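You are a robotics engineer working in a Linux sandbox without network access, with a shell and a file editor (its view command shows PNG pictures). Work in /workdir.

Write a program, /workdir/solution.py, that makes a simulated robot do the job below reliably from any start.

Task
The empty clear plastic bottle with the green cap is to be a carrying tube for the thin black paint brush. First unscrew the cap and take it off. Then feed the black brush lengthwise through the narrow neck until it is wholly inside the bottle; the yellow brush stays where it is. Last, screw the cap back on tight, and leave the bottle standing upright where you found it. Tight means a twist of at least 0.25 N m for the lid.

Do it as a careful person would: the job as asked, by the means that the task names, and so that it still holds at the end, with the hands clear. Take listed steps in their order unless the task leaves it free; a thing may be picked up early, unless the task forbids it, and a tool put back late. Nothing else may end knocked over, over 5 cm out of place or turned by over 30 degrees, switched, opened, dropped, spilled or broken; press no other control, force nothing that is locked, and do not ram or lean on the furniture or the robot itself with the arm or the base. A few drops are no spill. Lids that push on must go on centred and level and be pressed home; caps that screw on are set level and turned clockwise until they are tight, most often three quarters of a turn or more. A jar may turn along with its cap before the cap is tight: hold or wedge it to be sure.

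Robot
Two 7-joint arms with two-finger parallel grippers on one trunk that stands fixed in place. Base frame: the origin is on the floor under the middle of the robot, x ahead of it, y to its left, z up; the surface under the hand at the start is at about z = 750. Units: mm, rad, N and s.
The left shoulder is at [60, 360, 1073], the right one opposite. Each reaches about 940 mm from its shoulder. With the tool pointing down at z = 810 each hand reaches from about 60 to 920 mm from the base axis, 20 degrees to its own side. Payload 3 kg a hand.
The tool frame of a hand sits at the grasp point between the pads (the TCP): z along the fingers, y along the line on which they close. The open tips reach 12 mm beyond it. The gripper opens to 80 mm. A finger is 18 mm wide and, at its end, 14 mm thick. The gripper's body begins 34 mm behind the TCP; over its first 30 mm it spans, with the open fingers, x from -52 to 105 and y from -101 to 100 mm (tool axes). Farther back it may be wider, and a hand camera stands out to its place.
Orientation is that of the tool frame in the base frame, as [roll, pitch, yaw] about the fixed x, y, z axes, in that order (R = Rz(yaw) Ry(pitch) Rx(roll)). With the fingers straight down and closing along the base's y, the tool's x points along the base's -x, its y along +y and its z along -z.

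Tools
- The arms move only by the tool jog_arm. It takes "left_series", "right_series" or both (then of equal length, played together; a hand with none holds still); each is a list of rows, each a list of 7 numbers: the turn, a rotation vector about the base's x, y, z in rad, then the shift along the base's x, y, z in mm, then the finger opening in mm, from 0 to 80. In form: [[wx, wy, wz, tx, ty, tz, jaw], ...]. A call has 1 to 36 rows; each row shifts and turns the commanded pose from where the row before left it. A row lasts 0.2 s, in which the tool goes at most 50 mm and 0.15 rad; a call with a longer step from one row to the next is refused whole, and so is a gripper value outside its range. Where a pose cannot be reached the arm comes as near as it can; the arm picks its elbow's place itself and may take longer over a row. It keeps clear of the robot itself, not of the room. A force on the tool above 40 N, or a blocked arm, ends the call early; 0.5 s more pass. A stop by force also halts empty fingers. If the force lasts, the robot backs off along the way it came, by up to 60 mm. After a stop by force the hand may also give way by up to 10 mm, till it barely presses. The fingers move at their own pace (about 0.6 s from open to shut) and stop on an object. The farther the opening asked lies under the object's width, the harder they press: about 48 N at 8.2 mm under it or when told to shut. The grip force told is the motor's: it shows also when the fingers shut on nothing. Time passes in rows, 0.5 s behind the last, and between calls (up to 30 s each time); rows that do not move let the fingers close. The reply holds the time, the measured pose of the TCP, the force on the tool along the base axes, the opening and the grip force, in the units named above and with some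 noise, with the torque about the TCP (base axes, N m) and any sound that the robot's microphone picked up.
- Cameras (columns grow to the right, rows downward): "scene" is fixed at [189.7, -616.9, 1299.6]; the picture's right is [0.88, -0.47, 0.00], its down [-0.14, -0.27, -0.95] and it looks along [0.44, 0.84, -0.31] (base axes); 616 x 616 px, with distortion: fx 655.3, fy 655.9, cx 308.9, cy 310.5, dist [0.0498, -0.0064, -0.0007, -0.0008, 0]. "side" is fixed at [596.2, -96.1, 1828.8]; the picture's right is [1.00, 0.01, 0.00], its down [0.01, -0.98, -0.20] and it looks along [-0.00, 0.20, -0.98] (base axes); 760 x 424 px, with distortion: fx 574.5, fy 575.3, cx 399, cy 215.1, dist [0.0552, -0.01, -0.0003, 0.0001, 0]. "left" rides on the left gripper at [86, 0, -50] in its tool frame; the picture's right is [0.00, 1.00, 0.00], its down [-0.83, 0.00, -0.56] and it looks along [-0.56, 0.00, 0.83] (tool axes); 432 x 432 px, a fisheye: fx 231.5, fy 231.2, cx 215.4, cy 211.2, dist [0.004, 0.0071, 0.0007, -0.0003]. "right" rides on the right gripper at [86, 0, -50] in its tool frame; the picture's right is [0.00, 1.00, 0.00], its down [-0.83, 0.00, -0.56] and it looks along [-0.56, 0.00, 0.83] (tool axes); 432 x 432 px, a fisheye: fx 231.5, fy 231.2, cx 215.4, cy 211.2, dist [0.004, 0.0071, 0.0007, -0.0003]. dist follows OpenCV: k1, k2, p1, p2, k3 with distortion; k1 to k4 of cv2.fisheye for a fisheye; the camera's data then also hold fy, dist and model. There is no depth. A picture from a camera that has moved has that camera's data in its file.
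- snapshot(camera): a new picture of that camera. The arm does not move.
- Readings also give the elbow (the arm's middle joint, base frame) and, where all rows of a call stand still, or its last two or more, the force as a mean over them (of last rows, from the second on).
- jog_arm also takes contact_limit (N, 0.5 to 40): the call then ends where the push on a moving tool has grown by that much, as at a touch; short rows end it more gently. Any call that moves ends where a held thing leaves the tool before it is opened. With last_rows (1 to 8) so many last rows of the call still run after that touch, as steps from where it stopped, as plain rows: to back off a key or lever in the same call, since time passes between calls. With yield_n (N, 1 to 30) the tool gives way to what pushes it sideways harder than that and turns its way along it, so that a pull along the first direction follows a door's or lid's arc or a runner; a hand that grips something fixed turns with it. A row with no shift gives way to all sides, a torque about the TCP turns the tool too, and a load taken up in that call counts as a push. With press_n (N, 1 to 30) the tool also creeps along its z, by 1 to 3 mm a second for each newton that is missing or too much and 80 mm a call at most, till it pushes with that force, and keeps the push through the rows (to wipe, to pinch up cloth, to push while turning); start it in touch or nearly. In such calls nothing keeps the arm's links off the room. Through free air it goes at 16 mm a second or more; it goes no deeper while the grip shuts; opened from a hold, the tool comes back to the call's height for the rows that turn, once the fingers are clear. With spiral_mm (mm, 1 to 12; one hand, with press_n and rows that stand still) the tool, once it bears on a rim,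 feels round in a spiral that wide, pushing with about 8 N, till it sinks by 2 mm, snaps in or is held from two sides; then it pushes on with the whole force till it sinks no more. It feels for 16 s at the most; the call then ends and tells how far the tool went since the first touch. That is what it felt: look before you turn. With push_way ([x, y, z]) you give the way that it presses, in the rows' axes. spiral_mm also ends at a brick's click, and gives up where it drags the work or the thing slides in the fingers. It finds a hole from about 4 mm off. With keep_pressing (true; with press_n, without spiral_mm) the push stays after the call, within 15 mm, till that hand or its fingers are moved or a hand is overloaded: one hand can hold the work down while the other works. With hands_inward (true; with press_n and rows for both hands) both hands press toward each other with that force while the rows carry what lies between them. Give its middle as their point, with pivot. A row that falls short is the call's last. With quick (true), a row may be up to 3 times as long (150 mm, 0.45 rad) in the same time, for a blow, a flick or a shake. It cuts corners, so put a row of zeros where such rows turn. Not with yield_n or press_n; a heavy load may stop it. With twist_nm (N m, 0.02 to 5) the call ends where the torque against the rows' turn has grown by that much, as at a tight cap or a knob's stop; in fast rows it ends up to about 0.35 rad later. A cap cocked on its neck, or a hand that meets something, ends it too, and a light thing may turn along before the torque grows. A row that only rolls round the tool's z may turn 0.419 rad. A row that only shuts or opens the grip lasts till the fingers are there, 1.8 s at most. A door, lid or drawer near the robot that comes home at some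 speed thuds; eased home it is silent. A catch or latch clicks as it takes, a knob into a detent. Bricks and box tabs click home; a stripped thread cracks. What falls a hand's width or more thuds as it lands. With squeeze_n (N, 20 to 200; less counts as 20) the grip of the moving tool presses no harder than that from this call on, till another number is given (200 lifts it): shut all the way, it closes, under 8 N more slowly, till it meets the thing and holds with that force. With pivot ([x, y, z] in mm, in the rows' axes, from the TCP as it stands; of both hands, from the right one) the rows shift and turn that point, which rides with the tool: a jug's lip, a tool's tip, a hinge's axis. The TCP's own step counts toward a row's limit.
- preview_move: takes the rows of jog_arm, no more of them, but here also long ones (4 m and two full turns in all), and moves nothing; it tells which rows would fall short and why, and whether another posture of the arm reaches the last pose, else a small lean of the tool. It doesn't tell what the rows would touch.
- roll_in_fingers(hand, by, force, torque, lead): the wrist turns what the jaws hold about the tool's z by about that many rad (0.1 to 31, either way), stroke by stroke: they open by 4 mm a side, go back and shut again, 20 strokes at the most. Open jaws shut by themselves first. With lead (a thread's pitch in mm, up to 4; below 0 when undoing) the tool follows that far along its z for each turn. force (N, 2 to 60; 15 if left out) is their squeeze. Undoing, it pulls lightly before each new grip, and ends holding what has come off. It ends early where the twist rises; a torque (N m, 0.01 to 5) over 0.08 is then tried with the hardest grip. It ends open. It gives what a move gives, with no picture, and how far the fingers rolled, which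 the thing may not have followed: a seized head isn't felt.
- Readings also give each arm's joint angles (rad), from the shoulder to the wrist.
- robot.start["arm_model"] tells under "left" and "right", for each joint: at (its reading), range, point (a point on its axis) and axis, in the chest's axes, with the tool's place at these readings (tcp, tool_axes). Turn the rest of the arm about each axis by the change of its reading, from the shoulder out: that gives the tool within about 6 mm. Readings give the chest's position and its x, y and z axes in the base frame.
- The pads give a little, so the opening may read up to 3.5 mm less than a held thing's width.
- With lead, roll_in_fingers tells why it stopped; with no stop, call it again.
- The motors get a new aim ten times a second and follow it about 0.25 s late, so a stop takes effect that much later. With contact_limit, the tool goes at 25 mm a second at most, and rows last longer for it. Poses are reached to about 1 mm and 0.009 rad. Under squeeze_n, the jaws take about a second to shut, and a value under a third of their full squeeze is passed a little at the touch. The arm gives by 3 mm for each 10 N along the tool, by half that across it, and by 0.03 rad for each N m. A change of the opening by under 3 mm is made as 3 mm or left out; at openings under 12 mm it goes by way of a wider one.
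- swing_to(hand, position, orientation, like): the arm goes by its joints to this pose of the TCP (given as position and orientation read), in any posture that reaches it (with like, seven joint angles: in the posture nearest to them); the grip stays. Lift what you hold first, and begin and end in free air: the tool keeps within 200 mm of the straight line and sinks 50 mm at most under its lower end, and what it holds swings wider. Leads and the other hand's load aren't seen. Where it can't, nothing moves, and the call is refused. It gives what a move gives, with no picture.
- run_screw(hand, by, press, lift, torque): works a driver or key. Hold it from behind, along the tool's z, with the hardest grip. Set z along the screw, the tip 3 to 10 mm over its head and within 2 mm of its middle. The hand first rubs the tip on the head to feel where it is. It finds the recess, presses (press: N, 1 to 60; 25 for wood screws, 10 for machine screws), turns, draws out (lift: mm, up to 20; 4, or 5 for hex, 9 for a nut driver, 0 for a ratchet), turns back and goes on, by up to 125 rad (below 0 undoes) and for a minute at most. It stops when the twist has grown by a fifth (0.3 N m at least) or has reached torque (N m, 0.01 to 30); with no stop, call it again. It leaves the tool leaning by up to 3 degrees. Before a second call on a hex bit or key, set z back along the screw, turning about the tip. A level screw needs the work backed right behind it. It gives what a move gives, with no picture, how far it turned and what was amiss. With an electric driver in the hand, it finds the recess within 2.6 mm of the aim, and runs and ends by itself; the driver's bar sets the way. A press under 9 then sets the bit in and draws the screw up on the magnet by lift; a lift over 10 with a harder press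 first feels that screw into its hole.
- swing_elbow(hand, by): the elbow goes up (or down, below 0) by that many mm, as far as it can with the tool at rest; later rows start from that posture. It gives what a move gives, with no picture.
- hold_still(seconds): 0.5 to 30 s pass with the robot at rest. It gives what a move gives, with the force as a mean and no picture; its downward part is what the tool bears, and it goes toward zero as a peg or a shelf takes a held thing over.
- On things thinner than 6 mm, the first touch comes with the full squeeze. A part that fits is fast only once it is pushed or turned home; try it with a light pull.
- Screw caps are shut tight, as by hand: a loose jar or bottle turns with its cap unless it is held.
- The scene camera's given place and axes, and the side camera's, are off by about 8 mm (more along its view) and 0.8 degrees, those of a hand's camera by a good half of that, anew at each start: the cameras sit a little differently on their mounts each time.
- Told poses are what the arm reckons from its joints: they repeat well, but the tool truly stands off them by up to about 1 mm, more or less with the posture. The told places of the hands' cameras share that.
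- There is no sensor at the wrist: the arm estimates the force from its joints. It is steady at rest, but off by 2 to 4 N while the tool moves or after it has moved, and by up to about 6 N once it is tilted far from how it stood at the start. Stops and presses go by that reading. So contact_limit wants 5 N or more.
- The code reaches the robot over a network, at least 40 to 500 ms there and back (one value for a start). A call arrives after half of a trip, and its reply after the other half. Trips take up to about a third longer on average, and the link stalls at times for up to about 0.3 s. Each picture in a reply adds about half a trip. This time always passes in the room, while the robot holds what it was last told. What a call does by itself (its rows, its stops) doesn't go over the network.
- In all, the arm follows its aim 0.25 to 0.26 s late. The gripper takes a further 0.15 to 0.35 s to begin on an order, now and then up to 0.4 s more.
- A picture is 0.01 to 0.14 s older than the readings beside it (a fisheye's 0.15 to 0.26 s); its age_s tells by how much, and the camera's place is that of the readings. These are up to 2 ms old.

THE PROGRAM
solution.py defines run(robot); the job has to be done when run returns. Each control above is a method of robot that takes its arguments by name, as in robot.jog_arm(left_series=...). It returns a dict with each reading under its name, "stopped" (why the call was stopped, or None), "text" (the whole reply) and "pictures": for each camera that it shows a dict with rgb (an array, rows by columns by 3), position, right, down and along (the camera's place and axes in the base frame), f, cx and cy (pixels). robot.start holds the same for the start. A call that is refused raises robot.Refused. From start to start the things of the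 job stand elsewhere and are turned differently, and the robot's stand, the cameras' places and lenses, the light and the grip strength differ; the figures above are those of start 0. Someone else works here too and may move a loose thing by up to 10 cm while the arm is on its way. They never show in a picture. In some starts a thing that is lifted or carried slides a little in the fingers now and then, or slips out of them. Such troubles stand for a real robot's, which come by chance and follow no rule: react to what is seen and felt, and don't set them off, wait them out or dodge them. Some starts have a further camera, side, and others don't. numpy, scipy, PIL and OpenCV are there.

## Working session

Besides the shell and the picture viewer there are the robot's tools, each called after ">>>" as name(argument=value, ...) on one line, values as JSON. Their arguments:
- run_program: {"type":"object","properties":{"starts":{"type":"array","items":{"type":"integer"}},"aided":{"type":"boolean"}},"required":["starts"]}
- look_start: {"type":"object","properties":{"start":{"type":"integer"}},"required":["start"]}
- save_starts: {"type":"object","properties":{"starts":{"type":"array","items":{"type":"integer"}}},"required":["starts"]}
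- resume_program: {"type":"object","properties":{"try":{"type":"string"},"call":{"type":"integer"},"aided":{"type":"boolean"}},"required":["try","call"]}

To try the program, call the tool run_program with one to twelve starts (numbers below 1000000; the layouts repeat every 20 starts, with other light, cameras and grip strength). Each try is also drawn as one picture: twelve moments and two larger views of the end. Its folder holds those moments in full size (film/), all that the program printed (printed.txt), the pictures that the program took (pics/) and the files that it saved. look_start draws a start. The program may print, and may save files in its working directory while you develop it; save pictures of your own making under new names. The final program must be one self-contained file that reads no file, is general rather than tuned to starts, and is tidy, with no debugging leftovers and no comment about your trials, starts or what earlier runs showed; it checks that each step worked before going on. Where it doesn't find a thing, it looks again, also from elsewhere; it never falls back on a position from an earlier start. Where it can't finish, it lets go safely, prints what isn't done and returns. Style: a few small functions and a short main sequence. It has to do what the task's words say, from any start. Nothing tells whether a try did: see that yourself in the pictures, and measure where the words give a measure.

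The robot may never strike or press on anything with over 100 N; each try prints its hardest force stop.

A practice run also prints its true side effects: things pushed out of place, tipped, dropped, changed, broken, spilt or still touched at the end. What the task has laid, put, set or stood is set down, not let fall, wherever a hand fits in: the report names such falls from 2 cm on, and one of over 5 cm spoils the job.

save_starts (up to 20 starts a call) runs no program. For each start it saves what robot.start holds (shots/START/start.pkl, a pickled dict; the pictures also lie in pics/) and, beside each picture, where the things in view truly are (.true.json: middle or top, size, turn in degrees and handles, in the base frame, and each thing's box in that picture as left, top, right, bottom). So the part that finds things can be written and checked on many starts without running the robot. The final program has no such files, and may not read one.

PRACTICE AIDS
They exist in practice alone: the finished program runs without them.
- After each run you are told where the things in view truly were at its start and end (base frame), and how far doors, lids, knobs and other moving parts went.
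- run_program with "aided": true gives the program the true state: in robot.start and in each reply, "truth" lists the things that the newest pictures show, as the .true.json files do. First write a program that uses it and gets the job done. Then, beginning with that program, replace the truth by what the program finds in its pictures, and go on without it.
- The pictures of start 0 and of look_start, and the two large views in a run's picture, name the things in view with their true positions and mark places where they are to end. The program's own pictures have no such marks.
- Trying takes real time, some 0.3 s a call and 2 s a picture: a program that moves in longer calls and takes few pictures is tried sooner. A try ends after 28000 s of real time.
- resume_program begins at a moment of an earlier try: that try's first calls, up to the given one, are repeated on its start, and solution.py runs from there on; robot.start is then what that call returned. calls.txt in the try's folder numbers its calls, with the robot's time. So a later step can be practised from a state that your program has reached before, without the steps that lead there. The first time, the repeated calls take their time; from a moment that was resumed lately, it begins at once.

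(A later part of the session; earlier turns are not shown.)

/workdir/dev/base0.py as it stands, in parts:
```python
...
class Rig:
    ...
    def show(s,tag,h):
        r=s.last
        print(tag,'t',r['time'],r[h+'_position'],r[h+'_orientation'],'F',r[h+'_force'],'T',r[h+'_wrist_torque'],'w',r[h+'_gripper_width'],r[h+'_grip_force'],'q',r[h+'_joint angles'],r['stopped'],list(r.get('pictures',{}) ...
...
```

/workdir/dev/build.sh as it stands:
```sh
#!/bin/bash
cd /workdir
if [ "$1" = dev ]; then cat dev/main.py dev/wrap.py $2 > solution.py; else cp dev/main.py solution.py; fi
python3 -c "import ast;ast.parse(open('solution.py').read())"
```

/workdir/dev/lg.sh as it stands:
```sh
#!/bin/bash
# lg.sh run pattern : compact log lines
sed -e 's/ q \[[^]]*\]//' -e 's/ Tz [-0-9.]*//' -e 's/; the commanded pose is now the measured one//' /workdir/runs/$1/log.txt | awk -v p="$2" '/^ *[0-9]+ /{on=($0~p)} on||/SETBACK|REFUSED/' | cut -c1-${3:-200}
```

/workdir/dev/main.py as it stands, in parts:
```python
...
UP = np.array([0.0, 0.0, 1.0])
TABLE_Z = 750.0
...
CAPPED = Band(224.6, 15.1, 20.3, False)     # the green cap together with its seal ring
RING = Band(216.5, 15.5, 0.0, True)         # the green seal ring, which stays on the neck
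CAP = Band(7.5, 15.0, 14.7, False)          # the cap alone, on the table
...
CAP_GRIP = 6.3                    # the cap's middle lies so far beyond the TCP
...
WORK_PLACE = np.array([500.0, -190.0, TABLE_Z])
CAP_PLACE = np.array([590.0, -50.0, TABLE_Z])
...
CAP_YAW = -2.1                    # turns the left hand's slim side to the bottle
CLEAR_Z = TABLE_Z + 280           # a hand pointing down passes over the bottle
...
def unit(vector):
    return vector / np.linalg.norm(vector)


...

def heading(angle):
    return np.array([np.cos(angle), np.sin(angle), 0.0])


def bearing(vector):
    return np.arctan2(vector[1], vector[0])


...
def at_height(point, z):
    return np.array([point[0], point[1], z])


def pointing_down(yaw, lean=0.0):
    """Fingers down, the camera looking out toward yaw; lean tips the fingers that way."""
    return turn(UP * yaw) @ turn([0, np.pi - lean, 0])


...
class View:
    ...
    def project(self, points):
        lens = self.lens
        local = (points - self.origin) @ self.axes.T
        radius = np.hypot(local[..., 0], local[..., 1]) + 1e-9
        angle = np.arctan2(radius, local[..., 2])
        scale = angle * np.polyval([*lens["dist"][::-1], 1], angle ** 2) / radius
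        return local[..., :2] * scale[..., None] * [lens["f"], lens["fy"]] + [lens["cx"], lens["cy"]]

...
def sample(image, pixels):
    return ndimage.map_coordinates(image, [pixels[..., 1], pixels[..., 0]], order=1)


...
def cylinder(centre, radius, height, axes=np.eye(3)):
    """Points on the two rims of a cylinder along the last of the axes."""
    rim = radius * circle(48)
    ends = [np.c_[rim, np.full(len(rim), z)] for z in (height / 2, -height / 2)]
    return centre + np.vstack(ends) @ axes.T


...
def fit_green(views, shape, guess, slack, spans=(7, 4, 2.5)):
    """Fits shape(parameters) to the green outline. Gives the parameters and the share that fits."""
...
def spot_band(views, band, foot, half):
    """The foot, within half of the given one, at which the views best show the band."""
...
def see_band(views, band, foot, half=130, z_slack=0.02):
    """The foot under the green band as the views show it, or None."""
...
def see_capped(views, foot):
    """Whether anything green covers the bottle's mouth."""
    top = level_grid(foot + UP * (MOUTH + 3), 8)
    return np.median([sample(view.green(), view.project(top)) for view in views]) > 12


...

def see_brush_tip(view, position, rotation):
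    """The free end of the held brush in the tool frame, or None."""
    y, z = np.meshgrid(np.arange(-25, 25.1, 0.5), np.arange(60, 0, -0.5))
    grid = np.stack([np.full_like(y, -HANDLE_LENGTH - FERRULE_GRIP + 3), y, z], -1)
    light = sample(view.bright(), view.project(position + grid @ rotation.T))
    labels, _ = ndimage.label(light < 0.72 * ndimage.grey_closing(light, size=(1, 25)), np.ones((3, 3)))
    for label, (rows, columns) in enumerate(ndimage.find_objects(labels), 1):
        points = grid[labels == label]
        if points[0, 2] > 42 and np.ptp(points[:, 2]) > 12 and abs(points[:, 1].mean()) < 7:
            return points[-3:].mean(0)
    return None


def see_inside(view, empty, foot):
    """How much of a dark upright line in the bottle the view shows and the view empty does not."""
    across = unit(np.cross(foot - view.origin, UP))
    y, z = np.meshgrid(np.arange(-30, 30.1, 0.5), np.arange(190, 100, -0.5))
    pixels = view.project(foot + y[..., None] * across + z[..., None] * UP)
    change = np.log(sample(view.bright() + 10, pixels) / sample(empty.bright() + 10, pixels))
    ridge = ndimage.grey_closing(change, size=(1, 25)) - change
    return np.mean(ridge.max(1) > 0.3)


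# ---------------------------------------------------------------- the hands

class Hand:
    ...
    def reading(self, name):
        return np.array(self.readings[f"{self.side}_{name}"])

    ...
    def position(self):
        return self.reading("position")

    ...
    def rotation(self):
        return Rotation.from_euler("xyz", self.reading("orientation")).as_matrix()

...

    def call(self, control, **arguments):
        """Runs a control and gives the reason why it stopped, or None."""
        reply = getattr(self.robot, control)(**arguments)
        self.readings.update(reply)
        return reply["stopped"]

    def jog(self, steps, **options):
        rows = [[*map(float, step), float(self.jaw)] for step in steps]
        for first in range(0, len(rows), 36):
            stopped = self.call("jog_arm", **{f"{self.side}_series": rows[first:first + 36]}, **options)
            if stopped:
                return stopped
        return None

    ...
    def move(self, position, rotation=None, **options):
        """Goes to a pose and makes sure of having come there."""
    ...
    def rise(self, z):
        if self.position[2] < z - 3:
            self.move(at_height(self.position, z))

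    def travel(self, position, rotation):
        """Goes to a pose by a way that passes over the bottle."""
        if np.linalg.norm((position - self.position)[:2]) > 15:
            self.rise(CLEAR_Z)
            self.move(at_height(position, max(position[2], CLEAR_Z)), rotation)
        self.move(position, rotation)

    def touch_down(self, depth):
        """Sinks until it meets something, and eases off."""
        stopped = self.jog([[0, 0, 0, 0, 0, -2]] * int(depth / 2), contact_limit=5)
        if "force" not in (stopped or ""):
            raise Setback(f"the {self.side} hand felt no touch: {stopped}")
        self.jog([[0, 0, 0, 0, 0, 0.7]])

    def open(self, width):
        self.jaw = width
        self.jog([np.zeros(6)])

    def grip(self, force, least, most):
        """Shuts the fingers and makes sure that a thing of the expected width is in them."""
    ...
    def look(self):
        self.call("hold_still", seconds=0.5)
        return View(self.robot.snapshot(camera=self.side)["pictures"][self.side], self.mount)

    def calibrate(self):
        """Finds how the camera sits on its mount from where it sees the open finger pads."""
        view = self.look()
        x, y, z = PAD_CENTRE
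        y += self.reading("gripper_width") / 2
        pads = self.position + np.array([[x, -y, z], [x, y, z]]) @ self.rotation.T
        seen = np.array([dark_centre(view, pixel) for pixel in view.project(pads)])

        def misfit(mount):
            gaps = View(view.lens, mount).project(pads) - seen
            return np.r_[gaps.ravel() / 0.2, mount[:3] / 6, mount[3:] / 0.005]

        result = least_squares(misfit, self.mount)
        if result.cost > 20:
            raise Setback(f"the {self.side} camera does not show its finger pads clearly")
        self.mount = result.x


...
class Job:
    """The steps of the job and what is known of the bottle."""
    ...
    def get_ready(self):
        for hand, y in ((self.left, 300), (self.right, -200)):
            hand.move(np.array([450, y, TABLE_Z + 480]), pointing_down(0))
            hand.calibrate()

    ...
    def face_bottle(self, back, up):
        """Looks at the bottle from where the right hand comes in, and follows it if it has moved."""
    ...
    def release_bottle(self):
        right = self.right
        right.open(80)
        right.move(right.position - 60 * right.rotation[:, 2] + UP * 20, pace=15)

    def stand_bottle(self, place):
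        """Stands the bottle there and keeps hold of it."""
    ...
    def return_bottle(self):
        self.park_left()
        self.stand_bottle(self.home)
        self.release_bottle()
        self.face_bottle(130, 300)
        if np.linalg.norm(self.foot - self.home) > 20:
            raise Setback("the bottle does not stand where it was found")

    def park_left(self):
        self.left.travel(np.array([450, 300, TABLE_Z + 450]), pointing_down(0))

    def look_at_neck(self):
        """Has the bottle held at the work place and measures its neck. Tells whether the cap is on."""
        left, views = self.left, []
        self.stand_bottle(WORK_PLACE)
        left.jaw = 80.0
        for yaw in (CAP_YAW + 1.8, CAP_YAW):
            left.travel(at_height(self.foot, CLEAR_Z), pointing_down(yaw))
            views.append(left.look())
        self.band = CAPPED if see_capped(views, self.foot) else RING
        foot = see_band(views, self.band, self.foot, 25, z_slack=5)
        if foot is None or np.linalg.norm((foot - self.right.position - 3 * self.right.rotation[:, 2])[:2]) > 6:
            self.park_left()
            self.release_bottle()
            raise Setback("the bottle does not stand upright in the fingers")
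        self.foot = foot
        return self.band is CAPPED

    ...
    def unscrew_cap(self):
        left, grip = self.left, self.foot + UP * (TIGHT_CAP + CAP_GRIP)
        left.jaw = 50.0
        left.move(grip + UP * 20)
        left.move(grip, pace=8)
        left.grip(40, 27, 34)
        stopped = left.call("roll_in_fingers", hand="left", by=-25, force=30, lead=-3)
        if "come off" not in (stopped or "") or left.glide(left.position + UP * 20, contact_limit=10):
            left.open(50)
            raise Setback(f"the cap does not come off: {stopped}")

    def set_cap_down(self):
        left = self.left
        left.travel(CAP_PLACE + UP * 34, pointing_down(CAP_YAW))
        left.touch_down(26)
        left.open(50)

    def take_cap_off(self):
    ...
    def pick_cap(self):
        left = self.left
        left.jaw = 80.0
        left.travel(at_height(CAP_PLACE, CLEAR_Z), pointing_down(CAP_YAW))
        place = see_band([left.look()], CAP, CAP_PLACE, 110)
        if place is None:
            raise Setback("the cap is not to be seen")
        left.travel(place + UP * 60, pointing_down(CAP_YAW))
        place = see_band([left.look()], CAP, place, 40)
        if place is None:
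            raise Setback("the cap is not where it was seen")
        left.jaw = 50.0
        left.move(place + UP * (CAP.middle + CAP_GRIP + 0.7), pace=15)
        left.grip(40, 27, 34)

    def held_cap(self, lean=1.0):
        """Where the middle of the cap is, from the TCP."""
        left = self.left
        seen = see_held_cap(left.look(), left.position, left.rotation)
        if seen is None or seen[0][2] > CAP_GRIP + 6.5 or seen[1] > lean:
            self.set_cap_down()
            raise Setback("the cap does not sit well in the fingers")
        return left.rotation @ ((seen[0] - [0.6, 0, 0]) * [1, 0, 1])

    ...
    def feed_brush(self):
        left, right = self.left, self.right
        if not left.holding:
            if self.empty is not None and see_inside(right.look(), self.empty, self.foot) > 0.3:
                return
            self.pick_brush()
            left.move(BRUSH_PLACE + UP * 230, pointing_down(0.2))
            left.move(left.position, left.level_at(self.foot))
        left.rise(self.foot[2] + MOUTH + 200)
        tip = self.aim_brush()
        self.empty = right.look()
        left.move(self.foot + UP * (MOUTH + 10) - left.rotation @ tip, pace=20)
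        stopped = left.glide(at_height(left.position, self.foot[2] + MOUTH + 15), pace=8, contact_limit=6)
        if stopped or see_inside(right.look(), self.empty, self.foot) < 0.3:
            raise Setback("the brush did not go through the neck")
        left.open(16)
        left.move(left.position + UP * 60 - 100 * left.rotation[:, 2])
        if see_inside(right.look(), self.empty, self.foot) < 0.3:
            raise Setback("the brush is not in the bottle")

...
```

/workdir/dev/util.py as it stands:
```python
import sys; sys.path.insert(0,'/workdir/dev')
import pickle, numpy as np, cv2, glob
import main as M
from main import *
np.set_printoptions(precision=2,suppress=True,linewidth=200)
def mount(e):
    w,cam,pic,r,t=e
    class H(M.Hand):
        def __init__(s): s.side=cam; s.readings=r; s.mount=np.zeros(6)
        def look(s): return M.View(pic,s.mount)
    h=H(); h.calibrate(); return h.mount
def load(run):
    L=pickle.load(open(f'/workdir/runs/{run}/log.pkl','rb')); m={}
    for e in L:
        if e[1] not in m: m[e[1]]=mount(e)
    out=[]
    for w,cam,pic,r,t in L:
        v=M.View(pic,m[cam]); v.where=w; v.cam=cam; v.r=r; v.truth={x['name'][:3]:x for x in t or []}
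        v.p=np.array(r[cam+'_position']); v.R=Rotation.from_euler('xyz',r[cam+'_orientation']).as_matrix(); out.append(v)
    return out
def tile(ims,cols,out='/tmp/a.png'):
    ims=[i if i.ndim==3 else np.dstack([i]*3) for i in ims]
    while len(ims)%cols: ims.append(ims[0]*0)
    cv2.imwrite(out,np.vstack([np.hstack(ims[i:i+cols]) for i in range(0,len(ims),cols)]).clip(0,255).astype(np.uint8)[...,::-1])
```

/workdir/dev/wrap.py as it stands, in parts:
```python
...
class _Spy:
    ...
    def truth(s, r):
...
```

```bash
cd /workdir && for s in 22 27 29; do echo == $s; dev/lg.sh 012_start$s 'return_bottle' 170 | grep -v "fit_green" | sed 's/ | blac.*//' ; done; grep -h "see_inside\|see_brush_tip" runs/012_*/log.txt | tr -d '\n' | sed 's/  */ /g; s/see_brush_tip/\nT/g; s/see_inside/I/g'
```

```text
== 22
118 t249 attempt/return_bottle/park_left jog_ L [449.5, 299.8, 1200.0] w 79.9 F [1.6, -1.8, 0.4]   
119 t250 attempt/return_bottle/park_left jog_ L [450.6, 299.6, 1200.3] w 79.9 F [0.8, -1.1, 0.3]   
120 t251 attempt/return_bottle/stand_bottle jog_ R [500.8, -192.8, 848.9] w 56.1 F [-0.2, 1.9, -3.4]   
121 t253 attempt/return_bottle/stand_bottle jog_ R [410.0, -235.2, 848.6] w 56.1 F [0.1, 1.7, -1.5]   
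122 t255 attempt/return_bottle/stand_bottle jog_ R [409.9, -235.1, 836.2] w 56.1 F [-0.3, 1.8, -1.0] {'contact_limit': 5}  STOP stopped in row 8 (right hand): the force o
123 t256 attempt/return_bottle/stand_bottle jog_ R [409.7, -235.1, 837.3] w 56.1 F [-0.5, 2.1, -3.4]   
124 t257 attempt/return_bottle/release_bottle jog_ R [409.6, -235.2, 837.5] w 79.9 F [-0.8, 1.9, -2.6]   
125 t259 attempt/return_bottle/release_bottle jog_ R [436.2, -288.1, 856.9] w 79.9 F [-1.2, 3.2, -1.4]   
126 t262 attempt/return_bottle/face_bottle jog_ R [466.4, -348.6, 1050.1] w 79.9 F [-0.9, 2.4, -3.3]   
128 attempt/return_bottle/face_bottle snap right #25
      truth soda[403, -248, 866] y-133 t0 
       see_band [403.16, -249.46, 750.0]
129 t264 attempt/return_bottle/face_bottle jog_ R [460.5, -366.5, 1050.1] w 79.9 F [-0.8, 2.9, -2.4]   
131 attempt/return_bottle/face_bottle snap right #26
      truth soda[403, -248, 866] y-133 t0 
       see_band [403.38, -249.65, 750.0]
== 27
118 t274 attempt/return_bottle/park_left jog_ L [450.1, 300.0, 1200.6] w 80.1 F [0.7, -0.6, -0.8]   
119 t275 attempt/return_bottle/park_left jog_ L [450.0, 299.7, 1199.3] w 80.1 F [-0.4, -0.5, -0.9]   
120 t276 attempt/return_bottle/stand_bottle jog_ R [499.8, -192.7, 848.5] w 55.0 F [-1.4, -0.8, 0.7]   
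121 t280 attempt/return_bottle/stand_bottle jog_ R [570.3, -56.5, 848.7] w 55.0 F [-1.5, -0.6, 0.4]   
122 t282 attempt/return_bottle/stand_bottle jog_ R [570.3, -56.5, 836.1] w 55.0 F [-1.9, -2.3, -0.3] {'contact_limit': 5}  STOP stopped in row 9 (right hand): the force o
123 t283 attempt/return_bottle/stand_bottle jog_ R [570.3, -56.7, 837.1] w 55.0 F [-2.0, -1.8, -0.6]   
124 t284 attempt/return_bottle/release_bottle jog_ R [570.3, -56.6, 837.1] w 80.1 F [-2.2, -1.8, 0.0]   
125 t286 attempt/return_bottle/release_bottle jog_ R [578.4, -115.5, 857.4] w 80.1 F [-0.9, -0.2, 0.7]   
126 t288 attempt/return_bottle/face_bottle jog_ R [586.3, -182.3, 1049.3] w 80.1 F [-0.1, 0.4, 1.2]   
128 attempt/return_bottle/face_bottle snap right #25
      truth soda[559, -55, 866] y167 t0 
       see_band [557.82, -54.74, 750.0]
== 29
112 t300 attempt/return_bottle/park_left jog_ L [449.9, 301.0, 1200.0] w 79.8 F [1.3, -1.9, -1.4]   
113 t301 attempt/return_bottle/park_left jog_ L [449.6, 299.2, 1199.9] w 79.8 F [1.5, -0.8, -1.5]   
114 t303 attempt/return_bottle/stand_bottle jog_ R [500.6, -193.9, 849.0] w 56.4 F [0.3, -1.5, 1.7]   
115 t306 attempt/return_bottle/stand_bottle jog_ R [452.6, -37.0, 849.0] w 56.4 F [-0.9, -2.9, 2.5]   
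116 t309 attempt/return_bottle/stand_bottle jog_ R [452.8, -37.4, 836.9] w 56.4 F [-1.9, -0.7, 4.1] {'contact_limit': 5}  STOP stopped in row 8 (right hand): the force on
117 t310 attempt/return_bottle/stand_bottle jog_ R [452.9, -37.6, 837.7] w 56.4 F [-1.9, -0.5, 2.6]   
118 t312 attempt/return_bottle/release_bottle jog_ R [452.8, -37.6, 837.7] w 80.1 F [-1.9, -0.4, 3.0]   
119 t314 attempt/return_bottle/release_bottle jog_ R [480.6, -90.6, 857.1] w 80.1 F [-1.7, 0.8, 2.4]   
120 t317 attempt/return_bottle/face_bottle jog_ R [512.3, -150.4, 1050.6] w 80.1 F [-1.4, -2.1, 3.2]   
122 attempt/return_bottle/face_bottle snap right #23
      truth soda[456, -28, 866] y56 t0 
       see_band [456.35, -29.56, 750.0]
 
T [-147.0, 2.17, 23.83] 
T [-147.0, 2.5, 23.67] I 0.92 I 0.89 
T [-147.0, -0.5, 18.67] I 0.96 I 0.83 
T [-147.0, 9.0, 19.5] 
T [-147.0, 1.0, 20.67] 
T [-147.0, 0.5, 20.0] I 0.86 I 0.65 
T [-147.0, 0.0, 20.5] I 0.88 I 0.84 
T [-147.0, -0.5, 29.5] 
T [-147.0, -1.0, 28.67] I 0.88 I 0.72 
T [-147.0, 0.5, 17.5] I 0.94 I 0.81 
T [-147.0, -1.0, 27.17] 
T [-147.0, -2.0, 27.5] I 0.88 I 0.86 
T [-147.0, -0.5, 17.0] I 0.96 I 0.71
```

```bash
cd /workdir && for s in 20 21 22 23 27 29 34 39; do echo == $s; dev/lg.sh 012_start$s 'put_cap_on/seat_cap|put_cap_on roll' 330 | grep -E "jog_|roll|see_held|truth" | sed -e 's/truth.*| lid/ lid/' -e 's/put_cap_on.seat_cap//' -e 's/STOP stopped in row.*/STOP/' -e "s/{'by.*45}//" | tail -9 | cut -c1-150; done
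```

```text
== 20
 99 t229 attempt/ jog_ L [500.1, -189.6, 1017.8] w 30.6 F [0.9, -0.2, 0.6]   
       lid[500, -189, 1012] y161 t0 in[0.3, -0.3, 5.3]
       see_held_cap [[1.23, -0.57, 5.52], 0.01]
102 t232 attempt/ jog_ L [499.9, -189.7, 1003.3] w 30.6 F [0.6, 0.1, 2.2]   
103 t235 attempt/ jog_ L [500.3, -190.6, 988.0] w 30.6 F [1.0, -0.5, 1.9] {'contact_limit': 5}  STOP
104 t236 attempt/ jog_ L [500.2, -190.5, 988.3] w 30.6 F [0.8, 0.7, -0.9]   
       lid[501, -190, 983] y161 t0 in[0.9, 0.3, 5.3]
       see_held_cap [[1.83, -0.34, 5.37], 0.01]
107 t267 attempt/put_cap_on roll L [502.1, -190.0, 985.5] w 47.5 F [0.6, 0.8, 0.7]  ['fingers rolled: 4.73', 'strokes: 4'] STOP the twist at the wrist
== 21
 96 t203 attempt/ jog_ L [498.6, -189.4, 1016.9] w 30.5 F [0.3, -0.6, 0.6]   
       lid[499, -189, 1009] y27 t0 in[0.2, -0.0, 7.5]
       see_held_cap [[0.1, -1.14, 7.12], 0.01]
 99 t206 attempt/ jog_ L [499.4, -189.3, 1004.5] w 30.5 F [0.3, 0.3, -0.6]   
100 t208 attempt/ jog_ L [499.3, -189.5, 988.9] w 30.5 F [0.0, 1.2, -0.5] {'contact_limit': 5}  STOP
101 t209 attempt/ jog_ L [499.3, -189.5, 989.1] w 30.5 F [0.1, 0.9, -2.2]   
       lid[500, -190, 982] y27 t0 in[0.0, 0.8, 7.2]
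       see_held_cap [[0.03, -1.18, 7.2], 0.02]
104 t238 attempt/put_cap_on roll L [499.5, -189.2, 986.4] w 47.8 F [-0.2, 0.5, -0.7]  ['fingers rolled: 4.73', 'strokes: 4'] STOP the twist at the wri
== 22
102 t196 attempt/ jog_ L [498.0, -187.9, 1016.0] w 30.7 F [1.2, 0.7, 1.1]   
       lid[499, -187, 1010] y25 t1 in[1.4, 0.2, 6.1]
       see_held_cap [[1.29, -0.05, 6.45], 0.01]
105 t198 attempt/ jog_ L [498.1, -188.2, 1003.4] w 30.7 F [1.2, 0.4, 0.7]   
106 t201 attempt/ jog_ L [498.3, -188.4, 988.2] w 30.7 F [-0.4, 1.8, 1.5] {'contact_limit': 5}  STOP
107 t201 attempt/ jog_ L [498.3, -188.3, 988.5] w 30.7 F [0.2, 1.0, -1.2]   
       lid[499, -188, 982] y25 t0 in[0.7, 0.4, 6.5]
       see_held_cap [[1.89, 0.11, 6.0], 0.01]
110 t230 attempt/put_cap_on roll L [499.6, -187.5, 985.7] w 47.9 F [1.0, 0.0, 0.4]  ['fingers rolled: 4.73', 'strokes: 4'] STOP the twist at the wrist
== 23
 96 t193 attempt/ jog_ L [499.2, -189.0, 1014.5] w 30.5 F [0.3, 0.2, -2.2]   
       lid[498, -190, 1009] y88 t0 in[-1.4, -0.6, 5.7]
       see_held_cap [[0.13, 0.63, 5.96], 0.02]
 99 t196 attempt/ jog_ L [500.2, -189.7, 1000.7] w 30.5 F [-0.9, -0.1, -1.7]   
100 t198 attempt/ jog_ L [500.1, -189.8, 987.4] w 30.5 F [-0.9, 0.1, -1.2] {'contact_limit': 5}  STOP
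101 t199 attempt/ jog_ L [500.1, -189.7, 987.7] w 30.5 F [-0.2, -1.3, -4.2]   
       lid[499, -191, 982] y88 t0 in[-1.6, -0.3, 5.7]
       see_held_cap [[-0.43, 0.31, 6.77], 0.03]
104 t228 attempt/put_cap_on roll L [499.3, -189.4, 984.8] w 47.8 F [-0.7, 0.5, -3.1]  ['fingers rolled: 4.747', 'strokes: 4'] STOP the twist at the wr
== 27
102 t197 attempt/ jog_ L [497.8, -192.5, 1004.6] w 30.4 F [-0.2, -0.5, 0.0]   
103 t199 attempt/ jog_ L [498.2, -193.3, 1000.0] w 30.4 F [-0.8, -1.1, 0.7] {'contact_limit': 5}  STOP
104 t199 attempt/ jog_ L [497.9, -192.0, 999.7] w 30.4 F [0.6, 0.5, -0.7]   
       lid[498, -192, 992] y-19 t1 in[0.2, -0.2, 8.6]
       see_held_cap [[1.88, -0.59, 7.01], 0.02]
107 t218 attempt/ jog_ L [493.3, -190.2, 990.9] w 30.4 F [7.6, -3.0, 5.8] {'press_n': 8, 'spiral_mm': 5} ['the left tool went since the first touch: [
       lid[494, -190, 982] y-18 t2 in[0.6, 0.2, 8.9]
       see_held_cap [[1.5, -0.53, 7.67], 0.02]
110 t258 attempt/put_cap_on roll L [497.0, -189.7, 988.2] w 47.5 F [0.6, -1.2, -1.6]  ['fingers rolled: 4.73', 'strokes: 5'] STOP the twist at the wri
== 29
 96 t231 attempt/ jog_ L [500.4, -189.4, 1015.7] w 30.9 F [1.4, -0.5, -0.9]   
       lid[501, -189, 1009] y-130 t0 in[0.7, 0.4, 6.3]
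       see_held_cap [[1.69, 0.81, 6.3], 0.0]
 99 t235 attempt/ jog_ L [499.8, -190.7, 1002.2] w 30.9 F [2.1, -1.7, -1.5]   
100 t238 attempt/ jog_ L [500.1, -190.7, 988.5] w 30.9 F [2.9, -0.7, -1.6] {'contact_limit': 5}  STOP
101 t239 attempt/ jog_ L [500.1, -190.6, 988.7] w 30.9 F [3.0, -0.8, -2.9]   
       lid[500, -190, 982] y-130 t0 in[0.5, -0.4, 6.7]
       see_held_cap [[1.99, 0.72, 6.15], 0.01]
104 t280 attempt/put_cap_on roll L [499.8, -189.9, 985.7] w 48.0 F [2.0, -1.1, -1.9]  ['fingers rolled: 6.091', 'strokes: 5'] STOP the twist at the wr
== 34
 99 t210 attempt/ jog_ L [499.1, -190.2, 1015.3] w 30.4 F [0.0, 0.3, 1.1]   
       lid[498, -191, 1008] y33 t0 in[-1.2, -0.4, 6.9]
       see_held_cap [[0.09, -0.74, 6.44], 0.01]
102 t213 attempt/ jog_ L [499.7, -189.5, 1001.7] w 30.4 F [-0.1, 0.9, 1.2]   
103 t216 attempt/ jog_ L [499.6, -189.6, 988.3] w 30.4 F [0.0, 1.7, 1.7] {'contact_limit': 5}  STOP
104 t216 attempt/ jog_ L [499.6, -189.6, 988.6] w 30.4 F [-0.2, 1.8, 0.3]   
       lid[499, -191, 982] y33 t0 in[-1.5, 0.2, 6.6]
       see_held_cap [[0.09, -0.75, 6.53], 0.0]
107 t247 attempt/put_cap_on roll L [499.5, -189.7, 985.6] w 47.6 F [-1.0, 0.6, 0.6]  ['fingers rolled: 4.73', 'strokes: 4'] STOP the twist at the wris
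== 39
 96 t194 attempt/ jog_ L [500.9, -187.9, 1016.8] w 30.7 F [1.0, -1.2, -0.1]   
       lid[501, -187, 1011] y-59 t0 in[1.0, -0.4, 5.7]
       see_held_cap [[2.03, 0.28, 5.87], 0.03]
 99 t196 attempt/ jog_ L [499.2, -190.7, 1002.5] w 30.7 F [0.6, -1.2, 0.0]   
100 t199 attempt/ jog_ L [499.3, -190.6, 989.9] w 30.7 F [-0.6, -1.4, -0.3] {'contact_limit': 5}  STOP
101 t199 attempt/ jog_ L [499.3, -190.3, 990.3] w 30.7 F [0.1, -0.8, -1.4]   
       lid[500, -189, 982] y-60 t0 in[1.5, -0.1, 8.4]
       see_held_cap [[2.25, 0.08, 8.03], 0.0]
104 t228 attempt/put_cap_on roll L [499.0, -189.1, 987.7] w 47.7 F [-1.5, -1.0, -0.5]  ['fingers rolled: 4.747', 'strokes: 4'] STOP the twist at the w
```

```bash
cd /workdir && cat > /tmp/t4.py <<'EOF'
import sys; sys.path.insert(0,'/workdir/dev')
from util import *
import glob,re
for run in sorted(glob.glob('/workdir/runs/012_*')):
    V=load(run.split('/')[-1]); N=[v for v in V if v.where.endswith('look_at_neck')]
    fin=[l for l in open(run+'/log.txt') if 'put_cap_on roll' in l][-1]
    fin=np.array(eval(re.search(r'L (\[.*?\])',fin).group(1)))
    print(run[-7:],'final tcp',fin)
    for k in range(0,len(N),2):
        vs=N[k:k+2]; c=np.array(vs[0].truth['sod']['centre'],float); c[2]=750
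        band=CAPPED if see_capped(vs,c) else RING
        f=lambda w:fit_green(w,lambda p:cylinder(p+UP*band.middle,band.radius,band.height),spot_band(w,band,c,25),np.array([10,10,5 if len(w)>1 else .02]))
        a=f(vs); print('   ',band.hollow,c[:2],a[0]-c,round(a[1],2),'|',f(vs[:1])[0][:2]-c[:2],f(vs[1:])[0][:2]-c[:2])
EOF
python3 /tmp/t4.py; dev/lg.sh 012_start27 'seat_cap' 150 | head -12
```

```text
start20 final tcp [ 502.1 -190.   985.5]
    False [ 501. -189.] [-0.4   0.15  3.14] 0.98 | [ 2.5  -0.56] [-1.9  -1.81]
    True [ 501. -189.] [-1.06 -0.21  2.96] 0.87 | [ 0.9  -0.56] [-2.   -1.95]
    True [ 501. -189.] [-0.91 -0.38  2.75] 0.88 | [ 0.95 -0.69] [-1.79 -1.95]
    False [ 501. -190.] [-0.14 -0.19  1.77] 1.0 | [ 1.38 -0.47] [-1.01 -1.61]
start21 final tcp [ 499.5 -189.2  986.4]
    False [ 500. -190.] [-1.47  0.25  0.59] 0.96 | [-0.1  -0.36] [-1.83  0.22]
    True [ 500. -190.] [-1.12  0.58  1.7 ] 0.84 | [-0.02 -0.12] [-2.08  0.36]
    True [ 500. -190.] [-1.13  0.38  1.93] 0.76 | [ 0.18 -0.34] [-2.28  0.23]
    False [ 499. -190.] [-0.9   0.63  1.11] 0.88 | [ 0.86 -0.26] [-1.52  0.23]
start22 final tcp [ 499.6 -187.5  985.7]
    False [ 500. -188.] [-1.19 -0.87  2.03] 0.98 | [ 0.29 -1.08] [-2.38 -2.99]
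    True [ 500. -188.] [-1.58 -0.49  1.58] 0.86 | [-0.63 -0.53] [-2.   -1.56]
    True [ 500. -188.] [-1.52 -0.28  1.77] 0.85 | [-0.44 -0.5 ] [-2.02 -1.36]
    False [ 500. -188.] [-1.49 -0.01  1.02] 1.0 | [-0.67 -0.05] [-2.08 -1.05]
start23 final tcp [ 499.3 -189.4  984.8]
    False [ 500. -192.] [0.76 0.84 0.64] 1.0 | [1.32 0.73] [0.4  0.27]
    True [ 499. -190.] [ 0.22  0.59 -0.19] 0.85 | [0.06 0.57] [0.36 0.66]
    True [ 499. -190.] [0.3  0.42 0.1 ] 0.85 | [0.3  0.49] [0.37 0.28]
    False [ 499. -190.] [ 1.02  0.8  -0.09] 1.0 | [1.05 0.94] [0.96 0.68]
start27 final tcp [ 497.  -189.7  988.2]
    False [ 500. -191.] [-1.46  0.05  2.63] 1.0 | [ 0.81 -0.83] [-2.75 -1.39]
    True [ 500. -191.] [-1.38  0.26  2.33] 0.84 | [ 0.12 -0.49] [-2.26 -0.65]
    True [ 500. -191.] [-1.3  -0.19  2.08] 0.86 | [ 0.01 -0.81] [-2.11 -0.83]
    False [ 500. -193.] [-2.21  3.4   2.32] 0.98 | [-0.17  2.69] [-3.4   2.17]
start29 final tcp [ 499.8 -189.9  985.7]
    False [ 500. -189.] [ 0.58 -0.51  1.33] 1.0 | [ 1.66 -0.79] [ 0.04 -1.46]
    True [ 500. -189.] [ 0.66 -0.5   1.  ] 0.87 | [ 1.15 -0.55] [ 0.42 -1.09]
    True [ 500. -189.] [ 0.46 -0.59  1.16] 0.88 | [ 1.12 -0.63] [ 0.18 -1.32]
    False [ 500. -189.] [ 0.5  -0.84  0.73] 1.0 | [ 1.1  -0.74] [ 0.19 -1.53]
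start34 final tcp [ 499.5 -189.7  985.6]
    False [ 500. -191.] [-0.96  0.13  1.64] 0.72 | [ 0.53 -0.57] [-1.78  0.97]
    True [ 499. -190.] [-0.2  -0.04  0.22] 0.68 | [-0.07 -0.37] [-1.3  1.3]
    True [ 499. -190.] [0.03 0.25 0.5 ] 0.7 | [ 0.41 -0.24] [-1.04  1.32]
    False [ 499. -188.] [ 0.67 -1.23  0.94] 0.78 | [ 1.71 -1.83] [ 0.2  -0.34]
start39 final tcp [ 499.  -189.1  987.7]
    False [ 500. -190.] [ 0.22 -0.53  1.38] 0.98 | [ 1.38 -0.6 ] [-0.52 -1.75]
    True [ 500. -189.] [ 0.23 -0.14  1.91] 0.85 | [ 1.41 -0.44] [-0.39 -1.19]
    True [ 500. -189.] [ 0.13 -0.07  1.95] 0.86 | [ 1.42 -0.24] [-0.5  -1.27]
    False [ 500. -190.] [-0.39  0.7   1.39] 0.98 | [0.78 0.61] [-1.21 -0.49]
 97 t192 attempt/put_cap_on/seat_cap jog_ L [588.6, -50.8, 1030.8] w 30.4 F [0.2, -0.4, -0.2]   
 98 t194 attempt/put_cap_on/seat_cap jog_ L [498.9, -191.0, 1029.8] w 30.4 F [-0.1, -0.1, -1.6]   
 99 t195 attempt/put_cap_on/seat_cap jog_ L [499.0, -190.8, 1015.9] w 30.4 F [-1.0, -0.5, -0.6]   
101 attempt/put_cap_on/seat_cap/held_cap snap left #20
      truth soda[500, -191, 868] y160 t0  | blac[493, -195, 845] y-14 t3  | lid[499, -191, 1007] y-19 t1 in[-0.1, -0.1, 8.8]
       fit_green [[1.98, -0.54, 7.2, 0.01, 0.02], 0.87]
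       see_held_cap [[1.98, -0.54, 7.2], 0.02]
102 t197 attempt/put_cap_on/seat_cap jog_ L [497.8, -192.5, 1004.6] w 30.4 F [-0.2, -0.5, 0.0]   
103 t199 attempt/put_cap_on/seat_cap jog_ L [498.2, -193.3, 1000.0] w 30.4 F [-0.8, -1.1, 0.7] {'contact_limit': 5}  STOP stopped in row 6 (left hand)
104 t199 attempt/put_cap_on/seat_cap jog_ L [497.9, -192.0, 999.7] w 30.4 F [0.6, 0.5, -0.7]   
106 attempt/put_cap_on/seat_cap/held_cap snap left #21
      truth soda[500, -191, 867] y160 t0  | blac[493, -196, 844] y-14 t3  | lid[498, -192, 992] y-19 t1 in[0.2, -0.2, 8.6]
```

```bash
cd /workdir && cat > /tmp/t5.py <<'EOF'
import sys; sys.path.insert(0,'/workdir/dev')
from util import *
import glob
rows=[[],[],[],[]]
for run in sorted(glob.glob('/workdir/runs/012_*')):
    V=load(run.split('/')[-1]); R=[v for v in V if v.where.endswith('feed_brush') and v.cam=='right']
    foot=np.array(R[0].truth['sod']['centre'],float); foot[2]=751
    across = unit(np.cross(foot - R[0].origin, UP))
    y, z = np.meshgrid(np.arange(-36, 36.1, 0.5), np.arange(200, 100, -0.5))
    px=R[0].project(foot + y[..., None] * across + z[..., None] * UP)
    ims=[np.dstack([sample(v.rgb[...,k].astype(float),px) for k in range(3)]) for v in R]
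    for k in range(3): rows[k].append(ims[k])
    rows[3].append(128+200*np.log((ims[2].max(2)+10)/(ims[0].max(2)+10)))
tile(sum(rows,[]),8)
EOF
python3 /tmp/t5.py
```

```text
(no output)
```

View /tmp/a.png

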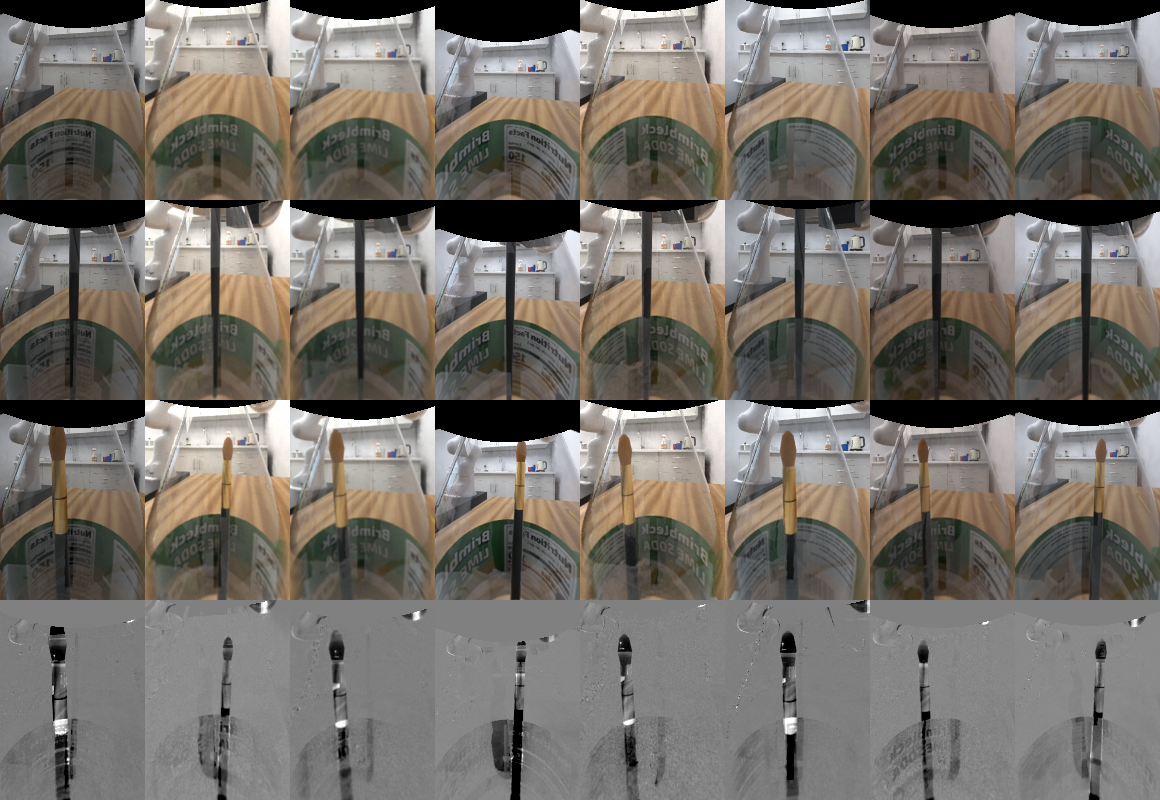

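```bash
cd /workdir && cat > /tmp/t6.py <<'EOF'
import sys; sys.path.insert(0,'/workdir/dev')
from util import *
import glob
def inside(view, empty, foot, half):
    y, z = np.meshgrid(np.arange(-half, half, 0.5), np.arange(140, 176, 0.5))
    pixels = view.project(foot + y[..., None] * unit(np.cross(foot - view.origin, UP)) + z[..., None] * UP)
    change = np.log((view.rgb + 20.0) / (empty.rgb + 20.0))
    change = np.abs(change - np.median(change, axis=(0, 1))).max(2)
    return [np.mean(ndimage.grey_opening(sample(change, pixels), size=(4, 4)).max(1) > t).round(2) for t in (.12,.2,.3)]
for run in sorted(glob.glob('/workdir/runs/012_*'))+['x/009_start14','x/009_start7']:
    V=load(run.split('/')[-1]); R=[v for v in V if v.where.endswith('feed_brush') and v.cam=='right']
    foot=np.array(R[0].truth['sod']['centre'],float); foot[2]=751
    print(run[-7:],inside(R[1],R[0],foot,8),inside(R[-1],R[0],foot,25))
EOF
python3 /tmp/t6.py | sed 's/np.float64//g'
```

```text
start20 [(1.0), (1.0), (1.0)] [(1.0), (1.0), (0.94)]
start21 [(1.0), (1.0), (1.0)] [(1.0), (1.0), (0.85)]
start22 [(1.0), (1.0), (1.0)] [(1.0), (0.94), (0.79)]
start23 [(1.0), (1.0), (1.0)] [(1.0), (1.0), (1.0)]
start27 [(1.0), (1.0), (0.96)] [(0.96), (0.88), (0.5)]
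start29 [(1.0), (1.0), (0.97)] [(1.0), (1.0), (0.92)]
start34 [(1.0), (1.0), (1.0)] [(1.0), (0.99), (0.86)]
start39 [(1.0), (1.0), (1.0)] [(1.0), (1.0), (0.93)]
start14 [(0.32), (0.24), (0.0)] [(0.47), (0.22), (0.0)]
_start7 [(0.71), (0.51), (0.1)] [(0.89), (0.57), (0.24)]
```

```bash
cd /workdir && python3 - <<'EOF'
p='dev/main.py'; s=open(p).read()
def rep(a,b,n=1):
    global s
    assert s.count(a)>=1,(a,s.count(a))
    s=s.replace(a,b)
def between(a,b,new):
    global s
    i=s.index(a); j=s.index(b,i); s=s[:i]+new+s[j:]
between('def see_inside','# ---------------------------------------------------------------- the hands','''def see_inside(view, empty, foot, half):
    """Whether a bar stands within half of the bottle's axis that the view empty does not show."""
    y, z = np.meshgrid(np.arange(-half, half, 0.5), np.arange(140, 176, 0.5))
    pixels = view.project(foot + y[..., None] * unit(np.cross(foot - view.origin, UP)) + z[..., None] * UP)
    change = np.log((view.rgb + 20.0) / (empty.rgb + 20.0))
    change = np.abs(change - np.median(change, axis=(0, 1))).max(2)
    return np.mean(ndimage.grey_opening(sample(change, pixels), size=(4, 4)).max(1) > 0.2) > 0.55


''')
rep('''def heading(angle):''','''def angle_between(first, second):
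    return Rotation.from_matrix(first @ second.T).magnitude()


def heading(angle):''')
rep('''    def call(self, control''','''    def down_at(self, point, yaw=None, lean=0.0):
        """Fingers down, as near to yaw as the wrist turns at that point; without yaw, in mid range."""
        middle = bearing(point - self.shoulder) - 0.9
        offset = 0.0 if yaw is None else bearing(heading(yaw - middle))
        return pointing_down(middle + np.clip(offset, -2.8, 2.8), lean)

    def call(self, control''')
between('    def travel(','    def touch_down','''    def travel(self, position, rotation):
        """Goes to a pose by a way that passes over the bottle and stays in the wrist's range."""
        over, easy = at_height(position, max(position[2], CLEAR_Z)), self.down_at(position)
        if np.linalg.norm((position - self.position)[:2]) > 60 or angle_between(rotation, self.rotation) > 2:
            self.rise(CLEAR_Z)
            if angle_between(self.rotation, easy) + angle_between(easy, rotation) > 3:
                self.move(over, easy)
            self.move(over, rotation)
        self.move(position, rotation)

''')
rep('''    def open(self, width):
        self.jaw = width
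        self.jog([np.zeros(6)])
''','''    def open(self, width):
        """Lets go gently: first by a little, then to that width."""
        for self.jaw in (min(self.reading("gripper_width") + 6, width), width):
            self.jog([np.zeros(6)] * 3)
''')
rep('''    def calibrate(self):''','''    def look_around(self, point):
        """Two views of a point from close above it, from different sides."""
        self.jaw, views = 80.0, []
        for yaw in (CAP_YAW + 1.8, CAP_YAW):
            self.travel(point + UP * 63, self.down_at(point, yaw))
            views.append(self.look())
        return views

    def calibrate(self):''')
rep('''        left, views = self.left, []
        self.stand_bottle(WORK_PLACE)
        left.jaw = 80.0
        for yaw in (CAP_YAW + 1.8, CAP_YAW):
            left.travel(at_height(self.foot, CLEAR_Z), pointing_down(yaw))
            views.append(left.look())
''','''        self.stand_bottle(WORK_PLACE)
        views = self.left.look_around(self.foot + UP * RING.middle)
''')
rep('''    def set_cap_down(self):
        left = self.left
        left.travel(CAP_PLACE + UP * 34, pointing_down(CAP_YAW))
''','''    def grip_cap(self, middle, rotation):
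        left = self.left
        grip = middle - rotation[:, 2] * (CAP_GRIP + 0.7) + UP * 10 * (1 + rotation[2, 2])
        left.travel(grip + UP * 45, rotation)
        left.jaw = 50.0
        left.move(grip, pace=12)
        left.grip(40, 27, 36)

    def set_cap_down(self, rotation=pointing_down(CAP_YAW)):
        left = self.left
        left.travel(CAP_PLACE + UP * 34, rotation)
''')
rep('''        left.travel(place + UP * 60, pointing_down(CAP_YAW))
        place = see_band([left.look()], CAP, place, 40)
''','''        place = see_band(left.look_around(place + UP * CAP.middle), CAP, place, 40, z_slack=5)
''')
rep('''        left.jaw = 50.0
        left.move(place + UP * (CAP.middle + CAP_GRIP + 0.7), pace=15)
        left.grip(40, 27, 34)
''','''        self.grip_cap(at_height(place, TABLE_Z + CAP.middle), pointing_down(CAP_YAW))
''')
rep('''        return left.rotation @ ((seen[0] - [0.6, 0, 0]) * [1, 0, 1])''','''        x, _, z = seen[0]
        return left.rotation @ [x if abs(x) > 3 else 0, 0, z]''')
rep('see_inside(right.look(), self.empty, self.foot) > 0.3','see_inside(right.look(), self.empty, self.foot, 25)')
rep('stopped or see_inside(right.look(), self.empty, self.foot) < 0.3','stopped or not see_inside(right.look(), self.empty, self.foot, 8)')
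rep('if see_inside(right.look(), self.empty, self.foot) < 0.3','if not see_inside(right.look(), self.empty, self.foot, 25)')
rep('self.foot - self.home) > 20','self.foot - self.home) > 10')
open(p,'w').write(s)
EOF
cat > dev/x_drop.py <<'EOF'

def _run(robot):
    job = Job(robot); left = job.left
    job.get_ready(); job.take_cap_off(); job.park_left()
    job.stand_bottle(np.array([330., -410, 750]))
    def lid():
        left.call("hold_still", seconds=.5)
        return np.array([t for t in robot.snapshot(camera='left')['truth'] if t['name']=='lid'][0]['centre'], float)
    c = CAP_PLACE + UP*7.5
    for k, rot in enumerate([pointing_down(-1., .55), pointing_down(1.3, .2), pointing_down(-1., .55), pointing_down(1.3, .2), None]):
        left.jaw = 80.
        left.travel(at_height(c, CLEAR_Z), pointing_down(CAP_YAW)); c = lid()
        left.look_around(c)
        for yaw in (-3.3, -4.2):
            left.travel(c + UP*63, left.down_at(c, yaw)); left.look()
        if rot is None: break
        if k == 1: rot = pointing_down(1.3, .55)
        job.grip_cap(c, rot); job.set_cap_down(pointing_down(1.3, -1.0))
    job.park_left()
    for k in range(3):
        job.stand_bottle(WORK_PLACE + [40*k, 30*k, 0]); job.release_bottle(); job.face_bottle(130, 300)
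EOF
dev/build.sh dev dev/x_drop.py
```

```text
(no output)
```

>>> run_program(starts=[22,27,34,39], aided=true)

```text
start 22: the program ran to its end; ended at 90 s after 37 calls; force stops 0; side effects: soda is still touched; picture: runs/013_start22/film.png
truly, at the start (base frame, mm): soda bottle middle [408.0, -231.0, 866.0], turned -144.0 degrees; black paint brush middle [480.0, 100.0, 753.0], turned 180.0 degrees; lid middle [408.0, -231.0, 978.0], turned -144.0 degrees
truly, at the end (base frame, mm): soda bottle middle [500.0, -188.0, 868.0], turned -151.0 degrees; black paint brush middle [480.0, 100.0, 753.0], turned 180.0 degrees; lid middle [576.0, -77.0, 765.0], turned 104.0 degrees; yellow paint brush middle [620.0, 140.0, 753.0], turned 180.0 degrees
~~~~~~~~^^
  File "solution.py", line 520, in take_cap_off
    self.set_cap_down()
    ~~~~~~~~~~~~~~~~~^^
  File "solution.py", line 510, in set_cap_down
    left.travel(CAP_PLACE + UP * 34, rotation)
    ~~~~~~~~~~~^^^^^^^^^^^^^^^^^^^^^^^^^^^^^^^
  File "solution.py", line 334, in travel
    self.move(over, easy)
    ~~~~~~~~~^^^^^^^^^^^^
  File "solution.py", line 319, in move
    raise Setback(f"the {self.side} hand was stopped: {stopped}")
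<run_path>.Setback: the left hand was stopped: stopped in row 22 (left hand): the held thing left the tool; the commanded pose is now the measured one

start 27: the program ran to its end; ended at 182 s after 80 calls; force stops 0; side effects: soda was pushed out of place; soda is still touched; picture: runs/013_start27/film.png
truly, at the start (base frame, mm): soda bottle middle [570.0, -54.0, 866.0], turned 154.0 degrees; black paint brush middle [480.0, 150.0, 753.0], turned -180.0 degrees; lid middle [570.0, -54.0, 978.0], turned 154.0 degrees
truly, at the end (base frame, mm): soda bottle middle [331.0, -415.0, 867.0], turned 140.0 degrees; black paint brush middle [480.0, 150.0, 753.0], turned -180.0 degrees; lid middle [551.0, -78.0, 780.0], turned 77.0 degrees; yellow paint brush middle [620.0, 190.0, 753.0], turned -180.0 degrees
set_cap_down(pointing_down(1.3, -1.0))
                          ~~~~~~~~~~~~~~~~^^^^^^^^^^^^^^^^^^^^^^^^^^
  File "solution.py", line 510, in set_cap_down
    left.travel(CAP_PLACE + UP * 34, rotation)
    ~~~~~~~~~~~^^^^^^^^^^^^^^^^^^^^^^^^^^^^^^^
  File "solution.py", line 334, in travel
    self.move(over, easy)
    ~~~~~~~~~^^^^^^^^^^^^
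  File "solution.py", line 319, in move
    raise Setback(f"the {self.side} hand was stopped: {stopped}")
<run_path>.Setback: the left hand was stopped: stopped in row 9 (left hand): the held thing left the tool; the commanded pose is now the measured one

start 34: the program ran to its end; ended at 202 s after 83 calls; force stops 0; side effects: soda was pushed out of place; soda is still touched; picture: runs/013_start34/film.png
truly, at the start (base frame, mm): soda bottle middle [462.0, -309.0, 866.0], turned -141.0 degrees; black paint brush middle [480.0, 100.0, 753.0], turned -180.0 degrees; lid middle [462.0, -309.0, 978.0], turned -141.0 degrees
truly, at the end (base frame, mm): soda bottle middle [330.0, -410.0, 868.0], turned -142.0 degrees; black paint brush middle [480.0, 100.0, 753.0], turned -180.0 degrees; lid middle [543.0, -165.0, 758.0], turned -172.0 degrees; yellow paint brush middle [620.0, 140.0, 753.0], turned -180.0 degrees
nting_down(1.3, -1.0))
                          ~~~~~~~~~~~~~~~~^^^^^^^^^^^^^^^^^^^^^^^^^^
  File "solution.py", line 510, in set_cap_down
    left.travel(CAP_PLACE + UP * 34, rotation)
    ~~~~~~~~~~~^^^^^^^^^^^^^^^^^^^^^^^^^^^^^^^
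  File "solution.py", line 336, in travel
    self.move(position, rotation)
    ~~~~~~~~~^^^^^^^^^^^^^^^^^^^^
  File "solution.py", line 319, in move
    raise Setback(f"the {self.side} hand was stopped: {stopped}")
<run_path>.Setback: the left hand was stopped: stopped in row 6 (left hand): the held thing left the tool; the commanded pose is now the measured one

start 39: the program ran to its end; ended at 93 s after 38 calls; force stops 0; side effects: soda was pushed out of place; soda is still touched; picture: runs/013_start39/film.png
truly, at the start (base frame, mm): soda bottle middle [357.0, -121.0, 866.0], turned 154.0 degrees; black paint brush middle [480.0, 150.0, 753.0], turned -180.0 degrees; lid middle [357.0, -121.0, 978.0], turned 154.0 degrees
truly, at the end (base frame, mm): soda bottle middle [500.0, -189.0, 867.0], turned 122.0 degrees; black paint brush middle [480.0, 150.0, 753.0], turned -180.0 degrees; lid middle [591.0, -48.0, 758.0], turned -70.0 degrees; yellow paint brush middle [620.0, 190.0, 753.0], turned -180.0 degrees
le "solution.py", line 520, in take_cap_off
    self.set_cap_down()
    ~~~~~~~~~~~~~~~~~^^
  File "solution.py", line 510, in set_cap_down
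    left.travel(CAP_PLACE + UP * 34, rotation)
    ~~~~~~~~~~~^^^^^^^^^^^^^^^^^^^^^^^^^^^^^^^
  File "solution.py", line 336, in travel
    self.move(position, rotation)
    ~~~~~~~~~^^^^^^^^^^^^^^^^^^^^
  File "solution.py", line 319, in move
    raise Setback(f"the {self.side} hand was stopped: {stopped}")
<run_path>.Setback: the left hand was stopped: stopped in row 7 (left hand): the held thing left the tool; the commanded pose is now the measured one
```

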